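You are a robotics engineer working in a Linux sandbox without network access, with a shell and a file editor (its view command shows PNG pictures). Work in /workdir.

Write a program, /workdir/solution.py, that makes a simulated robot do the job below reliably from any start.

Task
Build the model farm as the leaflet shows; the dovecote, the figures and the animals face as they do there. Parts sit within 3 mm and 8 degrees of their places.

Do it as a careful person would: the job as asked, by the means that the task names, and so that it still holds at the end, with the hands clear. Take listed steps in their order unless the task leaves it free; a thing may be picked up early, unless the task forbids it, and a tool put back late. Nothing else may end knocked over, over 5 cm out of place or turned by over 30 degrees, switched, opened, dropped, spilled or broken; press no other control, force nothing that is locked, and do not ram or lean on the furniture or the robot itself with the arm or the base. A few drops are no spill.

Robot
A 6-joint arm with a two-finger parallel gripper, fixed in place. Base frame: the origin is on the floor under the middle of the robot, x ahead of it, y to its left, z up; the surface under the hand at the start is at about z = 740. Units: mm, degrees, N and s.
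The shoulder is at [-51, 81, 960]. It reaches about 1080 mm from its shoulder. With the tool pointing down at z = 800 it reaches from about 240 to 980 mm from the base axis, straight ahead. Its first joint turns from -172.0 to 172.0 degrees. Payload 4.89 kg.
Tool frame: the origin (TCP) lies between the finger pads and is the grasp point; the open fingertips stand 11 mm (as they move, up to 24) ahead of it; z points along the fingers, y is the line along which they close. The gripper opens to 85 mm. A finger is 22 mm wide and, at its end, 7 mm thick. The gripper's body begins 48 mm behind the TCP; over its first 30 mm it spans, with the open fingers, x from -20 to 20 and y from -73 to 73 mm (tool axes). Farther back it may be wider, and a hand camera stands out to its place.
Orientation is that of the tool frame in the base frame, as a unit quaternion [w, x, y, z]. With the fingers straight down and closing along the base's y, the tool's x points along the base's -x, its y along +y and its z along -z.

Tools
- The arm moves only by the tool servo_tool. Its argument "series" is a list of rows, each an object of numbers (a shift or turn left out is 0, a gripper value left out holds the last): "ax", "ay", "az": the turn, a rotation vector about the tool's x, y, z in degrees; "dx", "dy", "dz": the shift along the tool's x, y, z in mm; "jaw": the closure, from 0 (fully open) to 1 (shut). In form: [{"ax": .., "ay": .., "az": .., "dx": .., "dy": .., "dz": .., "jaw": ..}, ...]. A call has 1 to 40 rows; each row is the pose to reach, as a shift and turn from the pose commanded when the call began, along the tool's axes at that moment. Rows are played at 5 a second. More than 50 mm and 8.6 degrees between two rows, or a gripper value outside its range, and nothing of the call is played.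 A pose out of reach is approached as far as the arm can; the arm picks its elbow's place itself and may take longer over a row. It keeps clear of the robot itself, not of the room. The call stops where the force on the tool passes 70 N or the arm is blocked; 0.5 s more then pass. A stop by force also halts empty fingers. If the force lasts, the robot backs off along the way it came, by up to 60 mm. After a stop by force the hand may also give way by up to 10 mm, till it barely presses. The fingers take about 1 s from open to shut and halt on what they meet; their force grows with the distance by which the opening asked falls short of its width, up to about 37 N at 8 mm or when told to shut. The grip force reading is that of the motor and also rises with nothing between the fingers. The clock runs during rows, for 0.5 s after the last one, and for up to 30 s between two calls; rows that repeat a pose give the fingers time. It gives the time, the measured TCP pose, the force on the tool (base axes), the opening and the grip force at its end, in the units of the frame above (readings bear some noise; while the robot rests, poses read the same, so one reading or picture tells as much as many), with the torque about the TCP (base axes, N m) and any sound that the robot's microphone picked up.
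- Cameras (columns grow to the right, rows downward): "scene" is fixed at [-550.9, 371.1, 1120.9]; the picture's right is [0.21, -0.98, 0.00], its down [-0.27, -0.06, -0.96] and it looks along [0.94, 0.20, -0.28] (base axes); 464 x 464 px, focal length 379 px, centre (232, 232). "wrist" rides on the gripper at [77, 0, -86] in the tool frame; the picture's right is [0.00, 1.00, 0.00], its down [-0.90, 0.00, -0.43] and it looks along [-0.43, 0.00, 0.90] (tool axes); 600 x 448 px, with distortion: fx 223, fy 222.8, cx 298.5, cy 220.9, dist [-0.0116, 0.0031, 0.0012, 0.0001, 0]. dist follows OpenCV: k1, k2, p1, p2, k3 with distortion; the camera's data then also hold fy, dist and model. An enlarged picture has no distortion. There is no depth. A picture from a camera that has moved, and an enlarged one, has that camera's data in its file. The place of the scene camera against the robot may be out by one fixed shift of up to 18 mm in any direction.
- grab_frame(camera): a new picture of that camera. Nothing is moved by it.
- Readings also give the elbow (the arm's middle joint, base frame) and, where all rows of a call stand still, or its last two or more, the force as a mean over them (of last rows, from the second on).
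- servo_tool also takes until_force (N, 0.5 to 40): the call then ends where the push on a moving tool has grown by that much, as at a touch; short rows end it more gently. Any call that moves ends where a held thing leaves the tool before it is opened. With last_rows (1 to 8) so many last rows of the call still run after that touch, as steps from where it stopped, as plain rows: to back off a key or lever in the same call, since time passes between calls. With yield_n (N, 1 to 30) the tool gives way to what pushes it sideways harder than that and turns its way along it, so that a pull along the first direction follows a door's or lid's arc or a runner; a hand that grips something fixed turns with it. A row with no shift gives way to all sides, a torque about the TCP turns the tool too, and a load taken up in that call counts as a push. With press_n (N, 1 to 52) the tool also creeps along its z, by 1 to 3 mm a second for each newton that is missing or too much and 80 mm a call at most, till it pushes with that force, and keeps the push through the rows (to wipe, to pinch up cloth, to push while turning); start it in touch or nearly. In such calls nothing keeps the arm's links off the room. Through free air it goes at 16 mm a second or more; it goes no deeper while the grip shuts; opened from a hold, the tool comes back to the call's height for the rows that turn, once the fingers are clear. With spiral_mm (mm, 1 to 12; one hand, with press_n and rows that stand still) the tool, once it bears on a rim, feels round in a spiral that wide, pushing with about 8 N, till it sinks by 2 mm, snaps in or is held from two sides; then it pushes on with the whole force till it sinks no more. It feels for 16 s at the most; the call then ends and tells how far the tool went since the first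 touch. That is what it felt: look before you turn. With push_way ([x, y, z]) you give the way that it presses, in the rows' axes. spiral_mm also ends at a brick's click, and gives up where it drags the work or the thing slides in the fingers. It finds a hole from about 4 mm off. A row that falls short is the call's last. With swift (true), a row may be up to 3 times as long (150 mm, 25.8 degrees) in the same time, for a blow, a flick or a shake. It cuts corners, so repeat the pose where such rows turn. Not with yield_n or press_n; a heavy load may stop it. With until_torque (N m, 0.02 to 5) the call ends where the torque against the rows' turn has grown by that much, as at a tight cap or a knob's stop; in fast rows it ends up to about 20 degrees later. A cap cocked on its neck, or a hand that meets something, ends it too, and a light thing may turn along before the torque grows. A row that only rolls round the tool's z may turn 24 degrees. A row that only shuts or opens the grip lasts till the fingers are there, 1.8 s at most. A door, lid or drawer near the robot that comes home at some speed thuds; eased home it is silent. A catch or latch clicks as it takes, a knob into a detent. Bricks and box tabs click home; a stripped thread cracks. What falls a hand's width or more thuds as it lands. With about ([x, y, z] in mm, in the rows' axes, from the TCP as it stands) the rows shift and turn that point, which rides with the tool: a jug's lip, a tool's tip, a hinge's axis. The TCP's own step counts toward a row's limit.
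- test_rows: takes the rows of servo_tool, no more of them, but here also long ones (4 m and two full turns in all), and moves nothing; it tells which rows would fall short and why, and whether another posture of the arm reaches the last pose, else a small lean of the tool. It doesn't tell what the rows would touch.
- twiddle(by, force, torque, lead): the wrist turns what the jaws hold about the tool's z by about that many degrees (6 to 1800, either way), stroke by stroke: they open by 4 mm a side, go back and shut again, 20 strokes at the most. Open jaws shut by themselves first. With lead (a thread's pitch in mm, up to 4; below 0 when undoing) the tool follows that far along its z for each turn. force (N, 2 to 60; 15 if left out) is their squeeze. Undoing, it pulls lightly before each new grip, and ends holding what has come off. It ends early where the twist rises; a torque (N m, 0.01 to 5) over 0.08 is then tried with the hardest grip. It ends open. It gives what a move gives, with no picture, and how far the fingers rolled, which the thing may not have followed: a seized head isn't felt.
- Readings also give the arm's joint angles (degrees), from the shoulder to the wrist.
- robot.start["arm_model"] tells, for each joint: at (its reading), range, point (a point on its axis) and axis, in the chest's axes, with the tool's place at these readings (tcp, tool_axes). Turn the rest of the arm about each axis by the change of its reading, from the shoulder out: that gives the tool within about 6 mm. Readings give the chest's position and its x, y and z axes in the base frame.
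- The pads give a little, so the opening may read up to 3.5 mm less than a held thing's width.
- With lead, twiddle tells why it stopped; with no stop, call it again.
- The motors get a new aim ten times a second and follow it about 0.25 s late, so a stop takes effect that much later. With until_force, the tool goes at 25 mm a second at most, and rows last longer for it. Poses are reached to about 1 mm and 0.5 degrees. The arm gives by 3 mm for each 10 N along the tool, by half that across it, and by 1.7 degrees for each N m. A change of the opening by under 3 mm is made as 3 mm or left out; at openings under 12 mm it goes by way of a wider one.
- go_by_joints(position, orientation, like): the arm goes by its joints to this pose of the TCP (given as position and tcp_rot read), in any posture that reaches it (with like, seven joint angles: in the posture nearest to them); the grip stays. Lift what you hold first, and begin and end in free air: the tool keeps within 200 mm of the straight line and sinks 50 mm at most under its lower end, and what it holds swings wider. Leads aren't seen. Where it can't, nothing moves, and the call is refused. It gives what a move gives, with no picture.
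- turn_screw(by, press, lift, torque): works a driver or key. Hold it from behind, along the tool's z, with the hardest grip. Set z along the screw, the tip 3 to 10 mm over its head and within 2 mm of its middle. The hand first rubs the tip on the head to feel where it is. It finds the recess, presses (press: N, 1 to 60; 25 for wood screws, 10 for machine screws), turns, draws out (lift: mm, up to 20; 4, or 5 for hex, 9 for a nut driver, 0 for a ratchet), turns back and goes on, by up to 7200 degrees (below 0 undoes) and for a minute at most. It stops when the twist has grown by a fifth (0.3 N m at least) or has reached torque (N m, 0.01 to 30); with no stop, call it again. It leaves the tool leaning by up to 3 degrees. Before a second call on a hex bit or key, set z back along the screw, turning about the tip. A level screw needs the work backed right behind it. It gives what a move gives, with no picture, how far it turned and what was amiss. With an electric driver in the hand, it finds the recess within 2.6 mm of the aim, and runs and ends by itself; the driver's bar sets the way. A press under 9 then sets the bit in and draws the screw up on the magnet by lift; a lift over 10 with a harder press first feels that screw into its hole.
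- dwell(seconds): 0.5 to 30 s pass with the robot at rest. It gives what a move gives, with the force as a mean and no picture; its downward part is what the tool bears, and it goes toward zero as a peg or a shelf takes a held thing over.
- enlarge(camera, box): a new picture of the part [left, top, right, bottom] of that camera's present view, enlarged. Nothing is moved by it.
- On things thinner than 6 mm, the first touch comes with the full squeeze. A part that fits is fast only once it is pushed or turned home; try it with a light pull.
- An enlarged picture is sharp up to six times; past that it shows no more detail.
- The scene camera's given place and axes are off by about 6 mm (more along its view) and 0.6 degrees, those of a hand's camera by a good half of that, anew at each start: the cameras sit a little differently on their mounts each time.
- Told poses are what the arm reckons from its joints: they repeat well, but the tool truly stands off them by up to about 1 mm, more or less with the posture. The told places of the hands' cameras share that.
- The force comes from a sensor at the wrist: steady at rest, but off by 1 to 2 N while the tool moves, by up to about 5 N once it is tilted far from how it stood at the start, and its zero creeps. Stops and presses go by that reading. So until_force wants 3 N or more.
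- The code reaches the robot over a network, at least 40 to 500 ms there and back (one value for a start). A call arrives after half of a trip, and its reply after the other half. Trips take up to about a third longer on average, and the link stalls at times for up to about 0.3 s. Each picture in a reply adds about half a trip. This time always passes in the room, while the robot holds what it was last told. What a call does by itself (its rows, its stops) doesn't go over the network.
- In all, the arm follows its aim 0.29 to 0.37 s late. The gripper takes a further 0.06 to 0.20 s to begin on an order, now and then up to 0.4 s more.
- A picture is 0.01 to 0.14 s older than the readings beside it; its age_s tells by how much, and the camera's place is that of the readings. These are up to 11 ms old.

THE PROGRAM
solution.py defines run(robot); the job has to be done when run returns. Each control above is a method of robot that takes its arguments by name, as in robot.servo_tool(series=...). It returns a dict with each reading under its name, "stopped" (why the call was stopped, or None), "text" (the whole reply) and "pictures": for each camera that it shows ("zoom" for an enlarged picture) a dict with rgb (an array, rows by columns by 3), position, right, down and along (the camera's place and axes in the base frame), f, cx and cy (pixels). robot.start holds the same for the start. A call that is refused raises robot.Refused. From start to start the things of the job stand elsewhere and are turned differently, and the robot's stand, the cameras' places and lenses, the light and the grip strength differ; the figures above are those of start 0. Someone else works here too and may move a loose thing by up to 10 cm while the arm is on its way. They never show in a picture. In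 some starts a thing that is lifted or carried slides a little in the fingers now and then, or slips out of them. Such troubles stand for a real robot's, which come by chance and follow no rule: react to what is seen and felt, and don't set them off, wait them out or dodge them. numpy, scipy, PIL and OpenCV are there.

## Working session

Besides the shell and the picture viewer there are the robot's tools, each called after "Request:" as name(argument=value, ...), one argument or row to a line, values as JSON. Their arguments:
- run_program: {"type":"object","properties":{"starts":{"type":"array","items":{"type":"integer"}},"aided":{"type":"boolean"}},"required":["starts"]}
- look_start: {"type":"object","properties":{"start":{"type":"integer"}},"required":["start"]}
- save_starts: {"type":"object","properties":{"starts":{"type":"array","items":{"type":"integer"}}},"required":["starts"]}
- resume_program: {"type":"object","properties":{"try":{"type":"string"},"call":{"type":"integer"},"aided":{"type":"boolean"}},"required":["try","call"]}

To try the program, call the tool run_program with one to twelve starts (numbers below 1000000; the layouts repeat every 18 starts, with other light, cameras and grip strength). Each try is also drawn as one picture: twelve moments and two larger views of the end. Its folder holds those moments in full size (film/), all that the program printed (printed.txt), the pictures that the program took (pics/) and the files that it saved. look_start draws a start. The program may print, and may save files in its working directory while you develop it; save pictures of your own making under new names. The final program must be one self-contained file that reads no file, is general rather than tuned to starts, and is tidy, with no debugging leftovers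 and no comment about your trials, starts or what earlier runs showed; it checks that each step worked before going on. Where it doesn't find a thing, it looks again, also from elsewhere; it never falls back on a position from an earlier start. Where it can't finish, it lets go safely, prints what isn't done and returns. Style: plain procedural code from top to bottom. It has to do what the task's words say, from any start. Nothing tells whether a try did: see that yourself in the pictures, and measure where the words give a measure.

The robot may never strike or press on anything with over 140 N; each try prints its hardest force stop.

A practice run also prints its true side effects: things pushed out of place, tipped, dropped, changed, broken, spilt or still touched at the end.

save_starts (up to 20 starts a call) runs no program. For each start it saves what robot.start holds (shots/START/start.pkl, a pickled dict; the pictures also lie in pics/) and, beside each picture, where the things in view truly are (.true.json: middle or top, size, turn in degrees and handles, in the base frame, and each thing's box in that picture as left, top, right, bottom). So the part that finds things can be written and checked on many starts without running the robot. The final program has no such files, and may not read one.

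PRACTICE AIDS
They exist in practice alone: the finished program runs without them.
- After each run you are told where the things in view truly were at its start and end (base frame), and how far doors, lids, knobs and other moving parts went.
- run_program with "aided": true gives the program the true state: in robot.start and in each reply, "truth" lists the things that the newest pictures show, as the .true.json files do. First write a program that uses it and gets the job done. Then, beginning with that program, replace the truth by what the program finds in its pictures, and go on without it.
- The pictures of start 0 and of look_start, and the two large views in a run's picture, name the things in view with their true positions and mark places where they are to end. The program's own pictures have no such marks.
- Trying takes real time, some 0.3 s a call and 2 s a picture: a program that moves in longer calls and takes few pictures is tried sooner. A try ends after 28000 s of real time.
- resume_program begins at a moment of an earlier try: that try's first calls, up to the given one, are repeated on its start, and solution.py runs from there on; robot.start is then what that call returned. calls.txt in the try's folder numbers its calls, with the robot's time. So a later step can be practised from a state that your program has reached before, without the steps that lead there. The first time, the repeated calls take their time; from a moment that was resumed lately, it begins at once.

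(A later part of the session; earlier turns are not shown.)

View /workdir/dev/m1.png

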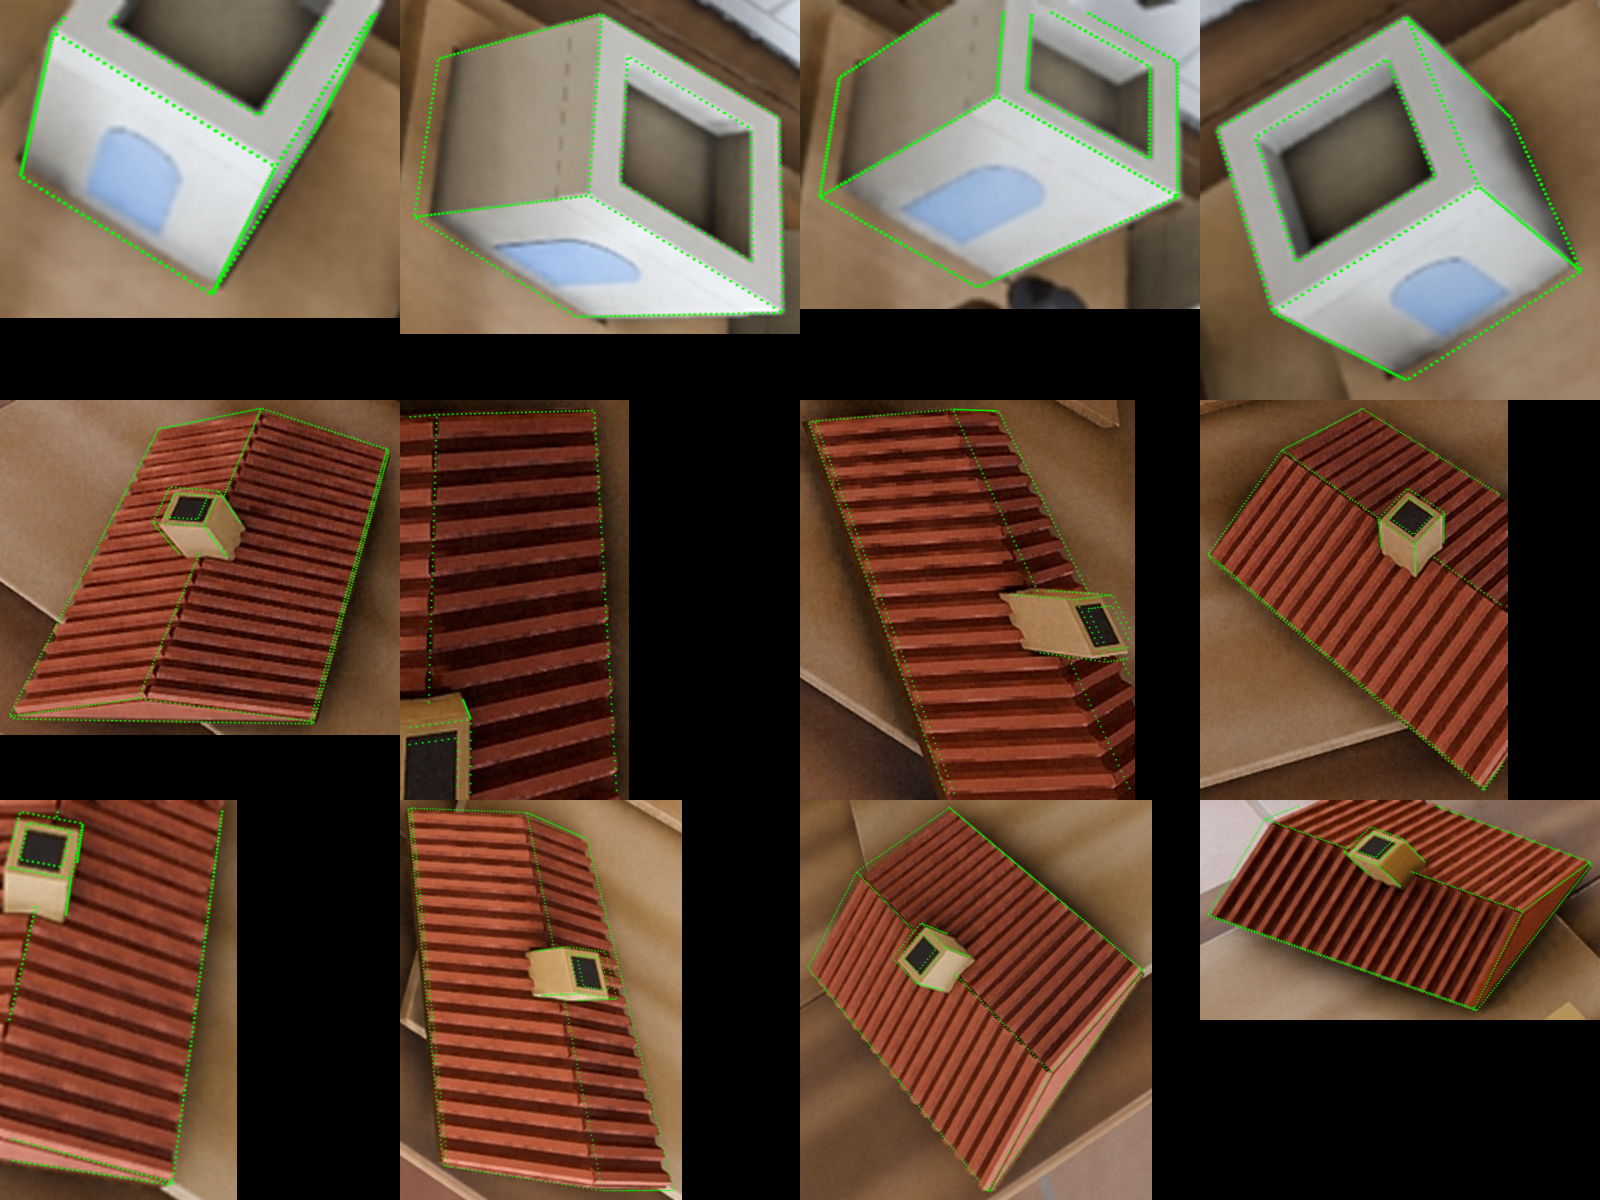

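```bash
cd /workdir/dev; ls -la . src; wc -l src/*.py; cat src/a_geom.py src/b_parts.py
```

```text
.:
total 71924
drwxr-xr-x 5 agent agent     4096 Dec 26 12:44 .
drwxr-xr-x 7 agent agent     4096 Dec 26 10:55 ..
drwxr-xr-x 2 agent agent     4096 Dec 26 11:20 __pycache__
-rw-r--r-- 1 agent agent     3291 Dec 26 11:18 base.py
-rw-r--r-- 1 agent agent      454 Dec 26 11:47 build.py
-rw-r--r-- 1 agent agent      184 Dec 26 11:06 cal3.npy
-rw-r--r-- 1 agent agent     1706 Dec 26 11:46 chk.py
-rw-r--r-- 1 agent agent     5979 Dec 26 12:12 col.out
-rw-r--r-- 1 agent agent 62056681 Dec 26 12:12 col.pkl
-rw-r--r-- 1 agent agent     2163 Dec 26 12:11 col.py
-rw-r--r-- 1 agent agent     2293 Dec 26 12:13 colfit.py
-rw-r--r-- 1 agent agent     1393 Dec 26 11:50 dtrace.py
-rw-r--r-- 1 agent agent     1697 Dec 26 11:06 geo.py
-rw-r--r-- 1 agent agent     4132 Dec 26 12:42 lib.py
-rw-r--r-- 1 agent agent  2099748 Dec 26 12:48 m1.png
-rw-r--r-- 1 agent agent  3324458 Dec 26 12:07 m2.png
-rw-r--r-- 1 agent agent  3156323 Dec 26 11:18 m3.png
-rw-r--r-- 1 agent agent  2865137 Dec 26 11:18 m4.png
-rw-r--r-- 1 agent agent      594 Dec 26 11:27 meas.py
-rw-r--r-- 1 agent agent     1677 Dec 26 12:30 mkref.py
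-rw-r--r-- 1 agent agent      635 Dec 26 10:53 mont.py
-rw-r--r-- 1 agent agent     2426 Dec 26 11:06 plate.py
-rw-r--r-- 1 agent agent     5234 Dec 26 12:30 recal.pkl
-rw-r--r-- 1 agent agent      397 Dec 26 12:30 recal.py
drwxr-xr-x 2 agent agent     4096 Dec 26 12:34 ref
drwxr-xr-x 2 agent agent     4096 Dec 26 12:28 src
-rw-r--r-- 1 agent agent      915 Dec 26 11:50 t1.py
-rw-r--r-- 1 agent agent      332 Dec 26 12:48 t2.py
-rw-r--r-- 1 agent agent      296 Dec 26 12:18 t3.py
-rw-r--r-- 1 agent agent      502 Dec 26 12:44 t4.py
-rw-r--r-- 1 agent agent     1074 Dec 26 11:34 tr.py
-rw-r--r-- 1 agent agent     2506 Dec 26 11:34 tune.out
-rw-r--r-- 1 agent agent     3534 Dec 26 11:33 tune.py
-rw-r--r-- 1 agent agent     1057 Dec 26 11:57 x_fine.py
-rw-r--r-- 1 agent agent      606 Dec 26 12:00 x_survey.py

src:
total 84
drwxr-xr-x 2 agent agent  4096 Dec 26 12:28 .
drwxr-xr-x 5 agent agent  4096 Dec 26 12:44 ..
-rw-r--r-- 1 agent agent  8200 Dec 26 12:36 a_geom.py
-rw-r--r-- 1 agent agent  7614 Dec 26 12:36 b_parts.py
-rw-r--r-- 1 agent agent  4220 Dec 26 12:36 c_kinds.py
-rw-r--r-- 1 agent agent  7029 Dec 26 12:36 d_see.py
-rw-r--r-- 1 agent agent  9948 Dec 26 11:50 e_arm.py
-rw-r--r-- 1 agent agent  5539 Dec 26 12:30 f_plate.py
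-rw-r--r-- 1 agent agent 15051 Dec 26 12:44 g_search.py
-rw-r--r-- 1 agent agent   726 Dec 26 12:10 j_run.py
  193 src/a_geom.py
  166 src/b_parts.py
   69 src/c_kinds.py
  134 src/d_see.py
  198 src/e_arm.py
  101 src/f_plate.py
  252 src/g_search.py
   14 src/j_run.py
 1127 total
"""Builds the model farm of the leaflet.

All parts and the furniture are known as sets of convex pieces. The hand camera is calibrated on the green base plate,
the parts are found by fitting their shapes to pictures, and each is then gripped, stood up if it lies, led into its
socket under the camera's eye and checked there.

Lengths are in mm, angles in degrees, poses are 4 x 4 matrices. Unless told otherwise they are in the farm's frame:
the origin lies on the work board under the middle of the base plate, x runs to the right, y towards the leaflet.
"""
import functools
import itertools
from types import SimpleNamespace

import cv2
import numpy as np
from scipy import ndimage
from scipy.optimize import least_squares
from scipy.spatial import ConvexHull
from scipy.spatial.distance import cdist
from scipy.spatial.transform import Rotation

RANDOM = np.random.default_rng(0)
X, Y, Z = np.eye(3)


# ---------------------------------------------------------------------------------------------------------- geometry

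def unit(v):
    v = np.asarray(v, float)
    return v / np.maximum(np.linalg.norm(v, axis=-1, keepdims=True), 1e-9)


def pose(place=(0, 0, 0), axes=np.eye(3)):
    T = np.eye(4)
    T[:3, :3], T[:3, 3] = axes, place
    return T


def turn(axis, degrees):
    return pose(axes=Rotation.from_rotvec(np.asarray(axis) * degrees, degrees=True).as_matrix())


def inverse(T):
    return pose(-T[:3, :3].T @ T[:3, 3], T[:3, :3].T)


def apply(T, points):
    return np.asarray(points, float) @ T[:3, :3].T + T[:3, 3]


def nudge(step):
    """The pose for a shift (step[:3]) and a rotation vector (step[3:6])."""
    return pose(step[:3], Rotation.from_rotvec(step[3:6], degrees=True).as_matrix())


def turn_vector(T):
    return Rotation.from_matrix(T[:3, :3]).as_rotvec(degrees=True)


def angle(a, b):
    return float(np.degrees(np.arccos(np.clip(unit(a) @ unit(b), -1, 1))))


def turn_onto(a, b):
    """The shortest turn that takes direction a to direction b."""
    axis = np.cross(a, b)
    if np.linalg.norm(axis) < 1e-6:
        axis = np.cross(a, X if abs(a[0]) < 0.9 else Y)
    return turn(unit(axis), angle(a, b))


def hull(material, points):
    return material, np.array(points, float)


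def box(material, size, foot=(0, 0, 0)):
    """A box whose bottom has its middle at foot."""
    return hull(material, np.array(list(itertools.product((-.5, .5), (-.5, .5), (0, 1)))) * size + foot)


def lathe(material, profile, at=(0, 0, 0), sides=16):
    """A round piece about an upright axis; profile lists (radius, height)."""
    around = np.arange(sides) * 2 * np.pi / sides
    return hull(material, np.array([(r * np.cos(a), r * np.sin(a), z) for r, z in profile for a in around]) + at)


def rod(material, a, b, radius):
    way = np.subtract(b, a)
    points = lathe(material, [(radius, 0), (radius, np.linalg.norm(way))], sides=12)[1]
    return hull(material, apply(turn_onto(Z, unit(way)), points) + a)


def egg(material, middle, radii, dip=0):
    """An ellipsoid whose x axis dips by so many degrees."""
    profile = [(np.sin(a), np.cos(a)) for a in np.linspace(0, np.pi, 9)]
    points = lathe(material, profile, sides=12)[1][:, ::-1] * radii
    return hull(material, apply(turn(Y, dip), points) + middle)


def gable(material, length, width, eaves, ridge):
    return prism(material, length / 2, [(-width / 2, eaves), (width / 2, eaves), (0, ridge)])


def arch(material, x, y, width, bottom, top):
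    r = width / 2
    outline = [(-r, bottom), (r, bottom)] + [(r * np.cos(a), top - r + r * np.sin(a)) for a in np.linspace(0, np.pi, 7)]
    return hull(material, [(x + dx, y + dy, z) for dx, z in outline for dy in (-.2, .5)])


def opening(material, size, at):
    """A hole in a level face, drawn as a thin patch. One size makes it round."""
    if np.isscalar(size):
        return lathe(material, [(size / 2, -.08), (size / 2, .08)], at)
    return box(material, (*size, .16), np.subtract(at, (0, 0, .08)))


def prism(material, half_depth, outline):
    """A piece of even depth along x; outline lists (y, z)."""
    return hull(material, [(x, y, z) for x in (-half_depth, half_depth) for y, z in outline])


def solid(pieces):
    """Convex pieces as bounding planes, for tests of rays and points."""
    hulls = [ConvexHull(points) for _, points in pieces]
    planes = [h.equations[np.unique(h.equations.round(4), axis=0, return_index=True)[1]] for h in hulls]
    corners = [h.points[h.vertices] for h in hulls]
    every = np.vstack(corners)
    middle = (every.min(0) + every.max(0)) / 2
    return SimpleNamespace(hulls=hulls, planes=np.vstack(planes), first=np.cumsum([0] + [len(p) for p in planes[:-1]]),
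                           corners=corners, every=every, middle=middle,
                           radius=np.linalg.norm(every - middle, axis=1).max())


def gaps(shape, points):
    """About how far each point lies outside each piece; below zero it is inside."""
    return np.maximum.reduceat(points @ shape.planes[:, :3].T + shape.planes[:, 3], shape.first, axis=1)


def hidden(shape, points, eye, swell=-.15):
    """Which points the shape, grown by swell, hides from the eye. All is in the shape's frame."""
    start = points @ shape.planes[:, :3].T + shape.planes[:, 3] - swell
    rate = (eye - points) @ shape.planes[:, :3].T
    share = -start / np.where(np.abs(rate) < 1e-9, 1e-9, rate)
    enter = np.maximum.reduceat(np.where(rate <= -1e-9, share, 0), shape.first, axis=1)
    leave = np.minimum.reduceat(np.where(rate > -1e-9, share, 1), shape.first, axis=1)
    return (np.maximum(enter, 0) < np.minimum(leave, 1)).any(1)


def edge_samples(h, spacing):
    """Rows of a point, the edge's direction and the normals of its two faces, along the edges of a convex hull."""
    normals, rows = h.equations[:, :3], []
    for face, corner in itertools.product(range(len(h.simplices)), range(3)):
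        other = h.neighbors[face, corner]
        a, b = h.points[np.delete(h.simplices[face], corner)]
        length = np.linalg.norm(b - a)
        if other > face and normals[face] @ normals[other] < .9999 and length > .8:
            count = max(1, int(length / spacing))
            rows += [(*(a + (b - a) * (k + .5) / count), *(b - a) / length, *normals[face], *normals[other])
                     for k in range(count)]
    return np.array(rows)


def face_samples(h, area):
    """Rows of a point and its normal, one for so much area of a convex hull's surface."""
    triangles = h.points[h.simplices]
    areas = np.linalg.norm(np.cross(triangles[:, 1] - triangles[:, 0], triangles[:, 2] - triangles[:, 0]), axis=1)
    count = max(1, round(h.area / area))
    faces = np.searchsorted(np.cumsum(areas) / areas.sum(), (np.arange(count) + .5) / count)
    points = np.einsum("ni,nij->nj", RANDOM.dirichlet((1, 1, 1), count), triangles[faces])
    return np.hstack([points, h.equations[faces, :3]])


def bare_samples(shape, samples):
    """Joins the pieces' samples in random order, leaving out buried ones; the first column numbers the piece."""
    rows = RANDOM.permutation(np.vstack([np.insert(rows, 0, index, axis=1) for index, rows in enumerate(samples)]))
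    outside = gaps(shape, rows[:, 1:4])
    outside[np.arange(len(rows)), rows[:, 0].astype(int)] = 1
    return rows[outside.min(1) > .02]


def model(pieces, spacing=1.5, area=2.):
    """A solid with samples of its edges (rim) and of its surface (skin)."""
    shape = solid(pieces)
    materials = np.array([material for material, _ in pieces])
    holes = np.array([np.ptp(points[:, 2]) < .2 for _, points in pieces])
    rim = bare_samples(shape, [edge_samples(h, spacing) for h in shape.hulls])
    rim[holes[rim[:, 0].astype(int)]] *= [1] * 7 + [-1, -1, 1] * 2  # the walls of a hole face inwards
    shape.rim = SimpleNamespace(at=rim[:, 1:4], way=rim[:, 4:7], left=rim[:, 7:10], right=rim[:, 10:13],
                                sharp=(rim[:, 7:10] * rim[:, 10:13]).sum(1) < .8)
    skin = bare_samples(shape, [face_samples(h, area) for h in shape.hulls])
    shape.skin = SimpleNamespace(material=materials[skin[:, 0].astype(int)], at=skin[:, 1:4], normal=skin[:, 4:7],
                                 area=area)
    return shape


# ------------------------------------------------------------------------------------------------------------ shapes

(OCHRE, WALNUT, TILE, STONE, RECESS, BRASS, LEAF, MOSS, GREY, WHITE, BLACK, BLUE, RED, CLOAK, STRAW, LILAC,
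 GRASS, WOOD) = range(18)
TABLE, TRAY_TOP, SOCKET_FLOOR, PLATE_TOP = -12, 9, 10, 20
TABLE_HEIGHT = 740  # above the floor


def long_wall():
    return [box(OCHRE, (130, 12, 75))]


def short_wall():
    pieces = [box(OCHRE, (12, 38, 75))]
    for side in (-1, 1):
        pieces += [box(BLACK, (.8, 12, 18.4), (side * 6.1, 0, 36.9))]
        pieces += [box(BLUE, (1.0, 7.2, 20.2), (side * 5.8, y, 36.3)) for y in (-9.5, 9.5)]
    return pieces


def post():
    return [box(WALNUT, (14, 14, 63)), lathe(STRAW, [(3.1, 62), (3.0, 70.6), (1.9, 73)])]


def beam():
    return [box(WALNUT, (140, 18, 12))] + [opening(BLACK, 7, (x, 0, z)) for x in (-59, 59) for z in (0, 12)]


def barn_roof():
    return [box(WALNUT, (104, 56, 7)), box(WALNUT, (150, 106, 3.9), (0, 0, 7.4)), gable(TILE, 150, 106, 10.5, 33.4),
            box(OCHRE, (18, 18, 30), (0, 0, 24)), opening(BLACK, (12.0, 12.0), (0, 0, 54))]


def dovecote_foot():
    return [box(STONE, (48, 48, 60)), opening(RECESS, (32.9, 33.1), (0, 0, 60)), arch(BLUE, 0, -24, 18.2, 10.4, 43.9)]


def dovecote_loft():
    return ([box(STONE, (32, 32, 9)), box(STONE, (48, 48, 42), (0, 0, 8)), opening(RECESS, (33, 33), (0, 0, 50)),
             box(LEAF, (42, 1, 5.3), (0, -23.9, 16.6))] + [arch(BLACK, x, -24, 8, 23.5, 36) for x in (-13, 0, 13)])


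def dovecote_roof():
    slopes = np.vstack([box(TILE, (56, 56, 10.5), (0, 0, 8.5))[1], box(TILE, (16, 16, 1), (0, 0, 34.1))[1]])
    return [box(TILE, (32, 32, 9)), hull(TILE, slopes), box(TILE, (16, 16, 13), (0, 0, 34)),
            opening(BLACK, 7.2, (0, 0, 47))]


def finial():
    return [lathe(BRASS, [(2.1, 0), (2.7, 1), (3.0, 13)]), lathe(BRASS, [(7, 12.0), (7, 22.1), (2.5, 25.5)]),
            egg(BRASS, (0, 0, 29.0), (4.4, 4.5, 4.4)), lathe(BRASS, [(1.7, 31), (.5, 42)], sides=12)]


def well():
    return [box(STONE, (38, 38, 32)), opening(BLACK, 16.1, (0, 0, 32))] + [opening(BLACK, 5.8, (x, 0, 32)) for x in (-13.9, 14.0)]


def canopy():
    return ([lathe(BLACK, [(1.5, 0), (2.2, 1.5), (2.2, 42)], (x, 0, 0), 12) for x in (-14.0, 14.0)]
            + [rod(WALNUT, (-13, 0, 31.3), (13, 0, 31.2), 2.7), box(WALNUT, (37.1, 16.8, 9), (0, 0, 40.6)),
               gable(TILE, 40, 22, 49.4, 57)])


def cypress():
    return [box(WALNUT, (16, 16, 12.3)),
            lathe(LEAF, [(7.4, 11.3), (11.0, 20), (12.6, 32), (12.4, 50), (10.1, 70), (6.8, 90), (.8, 110)])]


def donkey():
    pieces = [box(MOSS, (48, 18, 11.7)), egg(GREY, (-1.8, 0, 36.8), (19.4, 8.6, 8.5)),
              rod(GREY, (11.8, 0, 39.9), (18.3, 0, 50.2), 4.2), egg(BLACK, (22.8, 0, 49.9), (7.1, 4.2, 4.3), 20)]
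    for side in (-1, 1):
        pieces += [rod(GREY, (x, side * 4.2, 9), (x, side * 3.9, 32), 2.0) for x in (-14.1, 9.7)]
        pieces += [rod(BLACK, (18.3, side * 2, 52), (17.3, side * 3.5, 60.1), 1.3)]
    return pieces


def sheep():
    pieces = [box(MOSS, (32, 18, 12.2)), egg(WHITE, (-2.1, 0, 29.0), (12.9, 8.6, 8.5)),
              rod(WHITE, (7.0, 0, 31), (11.8, 0, 37.8), 4.1), egg(BLACK, (15.0, 0, 37.7), (7.2, 4.3, 4.3), 20)]
    for side in (-1, 1):
        pieces += [rod(BLACK, (x, side * 4.0, 11), (x, side * 4.1, 25), 2.1) for x in (-9.8, 6.5)]
        pieces += [rod(BLACK, (12.0, side * 2, 40.3), (11, side * 6.7, 41), 1.3)]
    return pieces


def figure(dress, hat, extras):
    pieces = [box(MOSS, (22, 22, 12.0)), lathe(dress, [(10.5, 11), (8.5, 46.0), (4.0, 52.0)]),
              egg(STRAW, (0, 0, 56.5), (5.5, 5.5, 5.5)), lathe(hat, [(9.5, 61.0), (9.5, 62.5)]),
              lathe(hat, [(5.0, 62), (4.6, 68.0)])]
    for side in (-1, 1):
        pieces += [rod(dress, (side * 8.0, 0, 47.5), (side * 10.6, -2.0, 37.5), 2.5),
                   rod(dress, (side * 10.6, -2.0, 37.5), (side * 4.5, -8.5, 34.0), 2.3)]
    return pieces + extras


def shepherd():
    return figure(CLOAK, BLACK, [rod(STRAW, (7.1, -10.8, 11), (6.9, -10.6, 64), 1)])


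def flower_seller():
    apron = [(x, y + dy, z) for x in (-5.6, 5.5) for y, z in ((-10.7, 13.4), (-10.9, 33)) for dy in (0, 2)]
    lavender = [(x, y, z) for w, z in ((0.9, 30), (6.4, 47)) for x in (-w, w) for y in (-12.0, -10)]
    return figure(RED, STRAW, [hull(OCHRE, apron), hull(LILAC, lavender)])


def hen_keeper():
    return figure(WHITE, BLUE, [egg(STRAW, (0, -8.8, 39.8), (5.1, 4.0, 6.3)), box(RED, (8.0, 1.8, 4.0), (0, -9.1, 47.1))])


# The plate's sockets: x, y and their size.
SOCKETS = [(-75, 70, 131, 13), (-134, 39, 13, 39), (-16, 39, 13, 39), (-134, -3, 15, 15), (-16, -3, 15, 15),
           (-75, 25, 49, 19), (50, -48, 39, 39), (80, 45, 49, 49), (27, 62, 17, 17), (132, 55, 17, 17),
           (-73, -60, 33, 19), (-127, -58, 23, 23), (-15, -58, 23, 23), (115, -52, 23, 23)]


def slab(material, *spans):
    return hull(material, list(itertools.product(*spans)))


def plate():
    return ([slab(GRASS, (-160, 150), (-88, 88), (SOCKET_FLOOR, PLATE_TOP))]
            + [opening(BLACK, size, (x, y, PLATE_TOP)) for x, y, *size in SOCKETS])


def furniture():
    """The table, the work board, the plate, the two trays and the two holders."""
    return [slab(WOOD, (-570, 560), (-254, 550), (-40, TABLE)), slab(WOOD, (-425, 415), (-209, 119), (TABLE, 0)),
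            slab(WOOD, (-160, 150), (-88, 88), (0, PLATE_TOP)), slab(WOOD, (-410, -185), (-25, 112), (0, TRAY_TOP)),
            slab(WOOD, (185, 403), (-90, 112), (0, TRAY_TOP)), slab(WOOD, (350, 410), (-155, -125), (0, 24)),
            slab(WOOD, (80, 110), (-180, -150), (0, 12))]


def leaflet():
    """The room that the leaflet on its stand may take."""
    return [hull(WHITE, [(x, y, z) for x in (-135, 440) for y, z in ((135, TABLE), (275, 280), (520, TABLE))])]


def finger_tip(gap):
    """How far the fingertips stand ahead of the TCP."""
    return np.sqrt(57.5 ** 2 - (gap / 2 - 5.7) ** 2) - 33.2


@functools.cache
def hand(gap):
    """The hand in the tool's frame, opened by gap. cloud samples all of it; front is what its camera can see of it."""
    h, t = gap / 2, finger_tip(gap)
    elbow = 62 + gap * .14
    sides = [(11, [(h, t), (h + 7.3, t), (h, t - 38), (h + 7.3, t - 38)]),
             (12, [(h + 7, t - 7), (h + 13, t - 7), (h + 32, t - 46), (h + 32, t - 56), (h + 1, t - 50), (h + 1, t - 38)]),
             (19.5, [(h + 1, t - 39), (h + 14, t - 39), (h + 14, t - 48), (h + 1, t - 50), (7, -75), (20, -80)]),
             (14, [(h + 20, t - 46), (h + 32, t - 46), (elbow, -62), (elbow, -100), (20, -100)])]
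    pieces = [prism(BLACK, depth, np.multiply(outline, (side, 1))) for depth, outline in sides for side in (-1, 1)]
    pieces += [prism(BLACK, 20, [(-16, -48), (16, -48), (42, -78), (-42, -78)]), lathe(BLACK, [(38, -78), (40, -190)]),
               box(BLACK, (35, 28, 52), (-37.5, 0, -112)), box(BLACK, (42, 14, 33), (55, 0, -125)),
               hull(BLACK, [(x, y, z) for y in (-14, 14) for x, z in ((64, -76), (87, -62), (98, -88), (73, -106))])]
    shape = solid(pieces)
    shape.front = solid(pieces[:10])
    edges = bare_samples(shape, [edge_samples(h, 4) for h in shape.hulls])
    faces = bare_samples(shape, [face_samples(h, 30) for h in shape.hulls])
    points = np.vstack([shape.every, edges[:, 1:4], faces[faces[:, 6] > -.7, 1:4]])
    shape.cloud = np.vstack([points[points[:, 2] > -130], lathe(BLACK, [(45, z) for z in (-145, -165, -190)])[1],
                             lathe(BLACK, [(r, z) for r in (70, 110, 150) for z in (-195, -290)], sides=12)[1]])
    return shape
```

```bash
cd /workdir/dev; cat src/c_kinds.py src/d_see.py
```

```text
# ------------------------------------------------------------------------------------------------------------- kinds

# For each shape: how many turns about its upright axis look alike, how deep it goes into its place, and the slots
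# that the trays have for it.
KINDS = {long_wall: (2, 10, [(-275, 80)]), short_wall: (2, 10, [(-389.5, 80), (-389.5, 5)]),
         post: (4, 10, [(-325, 10), (-275, 10)]), donkey: (1, 10, [(-220, 10)]), beam: (2, 10, []),
         barn_roof: (2, 7, []), well: (2, 10, [(300, 65)]), dovecote_foot: (1, 10, [(220, 65)]), canopy: (2, 10, []),
         dovecote_loft: (1, 8, []), dovecote_roof: (4, 8, []), finial: (12, 12, []),
         cypress: (4, 10, [(375, 80), (375, 10)]), sheep: (1, 10, [(325, -70)]), shepherd: (1, 10, [(210, -20)]),
         flower_seller: (1, 10, [(265, -20)]), hen_keeper: (1, 10, [(320, -10)])}

# The leaflet's steps in their order: the shape, its place and the parts that it stands on.
STEPS = [(long_wall, (-75, 70, 10), []), (short_wall, (-134, 39, 10), []), (short_wall, (-16, 39, 10), []),
         (post, (-134, -3, 10), []), (post, (-16, -3, 10), []), (donkey, (-75, 25, 10), []),
         (beam, (-75, -3, 73), [post]), (barn_roof, (-75, 35, 78), [long_wall, short_wall, beam]),
         (well, (50, -48, 10), []), (dovecote_foot, (80, 45, 10), []),
         (canopy, (50, -48, 32), [well]), (dovecote_loft, (80, 45, 62), [dovecote_foot]),
         (dovecote_roof, (80, 45, 104), [dovecote_loft]), (finial, (80, 45, 139), [dovecote_roof]),
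         (cypress, (27, 62, 10), []), (cypress, (132, 55, 10), []), (sheep, (-73, -60, 10), []),
         (shepherd, (-127, -58, 10), []), (flower_seller, (-15, -58, 10), []), (hen_keeper, (115, -52, 10), [])]

SIGHTS = unit([p for p in itertools.product(range(-2, 3), repeat=3) if 2 in np.abs(p)])
SPOTS = 200


def resting_faces(shape, centre, tipping):
    """The directions that can point down with the shape at rest, even if it is tipped by so many degrees."""
    planes = ConvexHull(shape.every - centre).equations
    faces = []
    for normal in planes[np.argsort(-planes[:, 3]), :3]:
        rays = apply(turn_onto(Z, normal), [apply(turn(Z, a) @ turn(X, tipping), Z) for a in range(0, 360, 45)])
        exits = planes[(rays @ planes[:, :3].T / -planes[:, 3]).argmax(1), :3]
        if (exits @ normal > .9995).all() and all(face @ normal < .99 for face in faces):
            faces.append(normal)
    return faces


def edges_seen(shape, eye):
    chosen = facing_edges(shape, eye)[0][:2 * SPOTS]
    return chosen[~hidden(shape, shape.rim.at[chosen], eye, -.05)]


def make_kind(build):
    folds, depth, slots = KINDS[build]
    shape = model(build())
    volumes = [h.volume for h in shape.hulls]
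    centre = np.average([(c.min(0) + c.mean(0) * 2 + c.max(0)) / 4 for c in shape.corners], 0, volumes)
    spots, normals = shape.skin.at[:SPOTS], shape.skin.normal[:SPOTS]
    showing = np.array([np.maximum(normals @ way, 0) * ~hidden(shape, spots, 500 * way, -.05) for way in SIGHTS])
    lines = np.array([np.resize(edges_seen(shape, 500 * way), SPOTS) for way in SIGHTS])
    alike = [turn(Z, 360 * k / folds) for k in range(folds)]
    if build in (beam, long_wall):
        alike += [T @ pose(2 * shape.middle) @ turn(X, 180) for T in alike]
    corners = shape.every[ConvexHull(shape.every).vertices]
    return SimpleNamespace(build=build, name=build.__name__.replace("_", " "), shape=shape, centre=centre, alike=alike,
                           depth=depth, slots=slots, showing=showing.astype(np.float32), lines=lines, corners=corners,
                           cloud=np.vstack([corners, shape.rim.at[:250], spots[:150]]),
                           lies=[-Z] + resting_faces(shape, centre, 0), rests=resting_faces(shape, centre, 4),
                           grips=None)


def make_parts():
    """One record for each part and one for each place; places are in the order of the steps."""
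    kinds = {build: make_kind(build) for build in KINDS}
    parts = [SimpleNamespace(kind=kinds[build], pose=None, place=None) for build, _, _ in STEPS]
    places = [SimpleNamespace(kind=kinds[build], pose=pose(at), bearers=bearers) for build, at, bearers in STEPS]
    return parts, places


# ---------------------------------------------------------------------------------------------------------- pictures

def make_view(picture):
    """A picture with its camera's pose as told (base frame); place_view() puts it into the farm's frame.

    light holds the picture without its gamma: blur does not shift the edges in that.
    """
    rgb = np.ascontiguousarray(picture["rgb"], np.uint8)
    axes = Rotation.from_matrix(np.array([picture["right"], picture["down"], picture["along"]]).T).as_matrix()
    return SimpleNamespace(told=pose(picture["position"], axes), told_f=picture["f"],
                           centre=np.array([picture["cx"], picture["cy"]]) - .5,
                           rgb=rgb, light=(rgb / np.float32(255)) ** 2.2, edges=None, size=np.array(rgb.shape[1::-1]))


def place_view(view, farm, mount):
    """farm is the farm's pose in the base frame; mount is the camera's error: shift, turn and zoom in percent."""
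    view.pose = inverse(farm) @ view.told @ nudge(mount)
    view.eye, view.f = view.pose[:3, 3], view.told_f * (1 + mount[6] / 100)
    return view


def project(view, points):
    local = (points - view.eye) @ view.pose[:3, :3]
    return view.centre + view.f * local[..., :2] / np.maximum(local[..., 2:], 1)


def in_frame(view, pixels, margin=1):
    return ((pixels >= margin) & (pixels <= view.size - 1 - margin)).all(-1)


def sample(image, pixels):
    """The image's values at an array of pixels, rows by columns by 2."""
    pixels = np.clip(pixels, -9, 9999).astype(np.float32)
    return cv2.remap(image, pixels[..., 0], pixels[..., 1], cv2.INTER_LINEAR, borderMode=cv2.BORDER_REPLICATE)


def in_sight(view, points, others):
    """Which points lie in the picture and behind none of the others, given as (shape, pose, swell)."""
    clear = in_frame(view, project(view, points), 3)
    if not clear.any():
        return clear
    middle = points.mean(0)
    extent = np.linalg.norm(points - middle, axis=1).max()
    way = view.eye - middle
    for shape, T, swell in others:
        offset = apply(T, shape.middle) - middle
        aside = offset - way * np.clip(offset @ way / (way @ way), 0, 1)
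        if np.linalg.norm(aside) < shape.radius + extent + 3 and clear.any():
            back = inverse(T)
            clear[clear] = ~hidden(shape, apply(back, points[clear]), apply(back, view.eye), swell)
    return clear


def facing_edges(shape, eye):
    """The numbers of the rim samples that make an edge for this eye, and which of all samples are contours."""
    rim = shape.rim
    left, right = (rim.left * (eye - rim.at)).sum(1), (rim.right * (eye - rim.at)).sum(1)
    return np.flatnonzero((left * right < 0) | (rim.sharp & (left > 0))), left * right < 0


def outline(shape, T, view, others, most=500):
    """The numbers of the rim samples that should show as edges, and which of these are contours."""
    chosen, contour = facing_edges(shape, apply(inverse(T), view.eye))
    chosen = chosen[:most][in_sight(view, apply(T, shape.rim.at[chosen[:most]]), [(shape, T, -.05)] + others)]
    return chosen, contour[chosen]


def edge_frames(view, points, ways):
    """For points on edges: their pixels, the edges' normals in the picture and the pixels per mm."""
    pixels = project(view, points)
    along = unit(project(view, points + ways * .1) - pixels)
    return pixels, along[:, ::-1] * (1, -1), view.f / ((points - view.eye) @ view.pose[:3, 2])


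def find_edges(view, pixels, normals, reach):
    """Looks across each expected edge, up to reach pixels; gives the offset and the contrast of the edge found."""
    steps = np.arange(-np.ceil(reach) - 3, np.ceil(reach) + 3.1, .5)
    line = pixels[:, None] + normals[:, None] * steps[:, None]
    sideways = normals[:, None, ::-1] * (1.5, -1.5)
    light = np.mean([sample(view.light, line + k * sideways) for k in (-1, 0, 1)], axis=0)
    colours = light ** (1 / 2.2)
    slope, contrast = (np.linalg.norm(ndimage.gaussian_filter1d(profile, 1.6, axis=1, order=1, mode="nearest"), axis=2)
                       for profile in (light, colours))
    contrast = 2 * contrast[:, 1:-1] / (colours.mean((1, 2))[:, None] + .1)
    before, here, after = slope[:, :-2], slope[:, 1:-1], slope[:, 2:]
    peaks = (here >= before) & (here > after) & (np.abs(steps[1:-1]) <= reach + .5)
    merit = peaks * np.sqrt(contrast) * np.exp(-(steps[1:-1] / reach) ** 2)
    best = np.arange(len(pixels)), merit.argmax(1)
    curve = np.minimum(before[best] - 2 * here[best] + after[best], -1e-9)
    offset = steps[1:-1][best[1]] + np.clip(.25 * (before[best] - after[best]) / curve, -.25, .25)
    return offset, contrast[best] * peaks[best]


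def fit_pose(shape, T, views, others, reaches=(2, 1.5, 1, .7, .5), slack=None, around=None):
    """Moves a shape till its edges lie on those in the views. Gives its pose and each view's share of matched edges.

    reaches are the search ranges of the rounds in mm. slack says how far the shape is expected to lie from T, as
    shifts and turns along the axes of the pose around.
    """
    around = pose(apply(T, shape.middle)) if around is None else around
    slack = np.array((10, 10, 10, 20, 20, 20) if slack is None else slack, float)
    start, step, shares = inverse(around) @ T, np.zeros(6), []
    for reach in reaches:
        rates, misses, weights, shares = [], [], [], []
        for view in views:
            chosen, contour = outline(shape, T, view, others + view.hand)
            if len(chosen) < 8:
                shares.append(np.nan)
                continue
            points = apply(T, shape.rim.at[chosen])
            pixels, normals, scale = edge_frames(view, points, shape.rim.way[chosen] @ T[:3, :3].T)
            offset, contrast = find_edges(view, pixels, normals, max(1.5, reach * scale.mean()))
            moved = [around @ nudge(step + .01 * e) @ start for e in np.eye(6)]
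            rates.append(np.array([((project(view, apply(M, shape.rim.at[chosen])) - pixels) * normals).sum(1) * 100
                                   for M in moved]).T / scale[:, None])
            misses.append(offset / scale)
            trust = np.clip(contrast / .06 - .15, 0, 1)
            weight = np.where(contour, 1, .5) * np.minimum(1, scale.mean() / 3)
            weights.append(trust * weight)
            hit = np.abs(offset) < np.maximum(1, .45 * scale)
            shares.append(float(np.average(hit * np.minimum(1, trust * 3), weights=weight)))
        if not rates:
            break
        rates, misses, weights = np.vstack(rates), np.concatenate(misses), np.concatenate(weights)
        change = np.zeros(6)
        for width in (reach, .6 * reach, .4 * reach, .35 * reach):
            w = weights / (1 + ((misses - rates @ change) / width) ** 2) ** 2
            change = np.linalg.solve(rates.T @ (rates * w[:, None]) + np.diag(slack ** -2.),
                                     rates.T @ (w * misses) - step / slack ** 2)
        step = step + change
        T = around @ nudge(step) @ start
    return T, np.array(shares)
```

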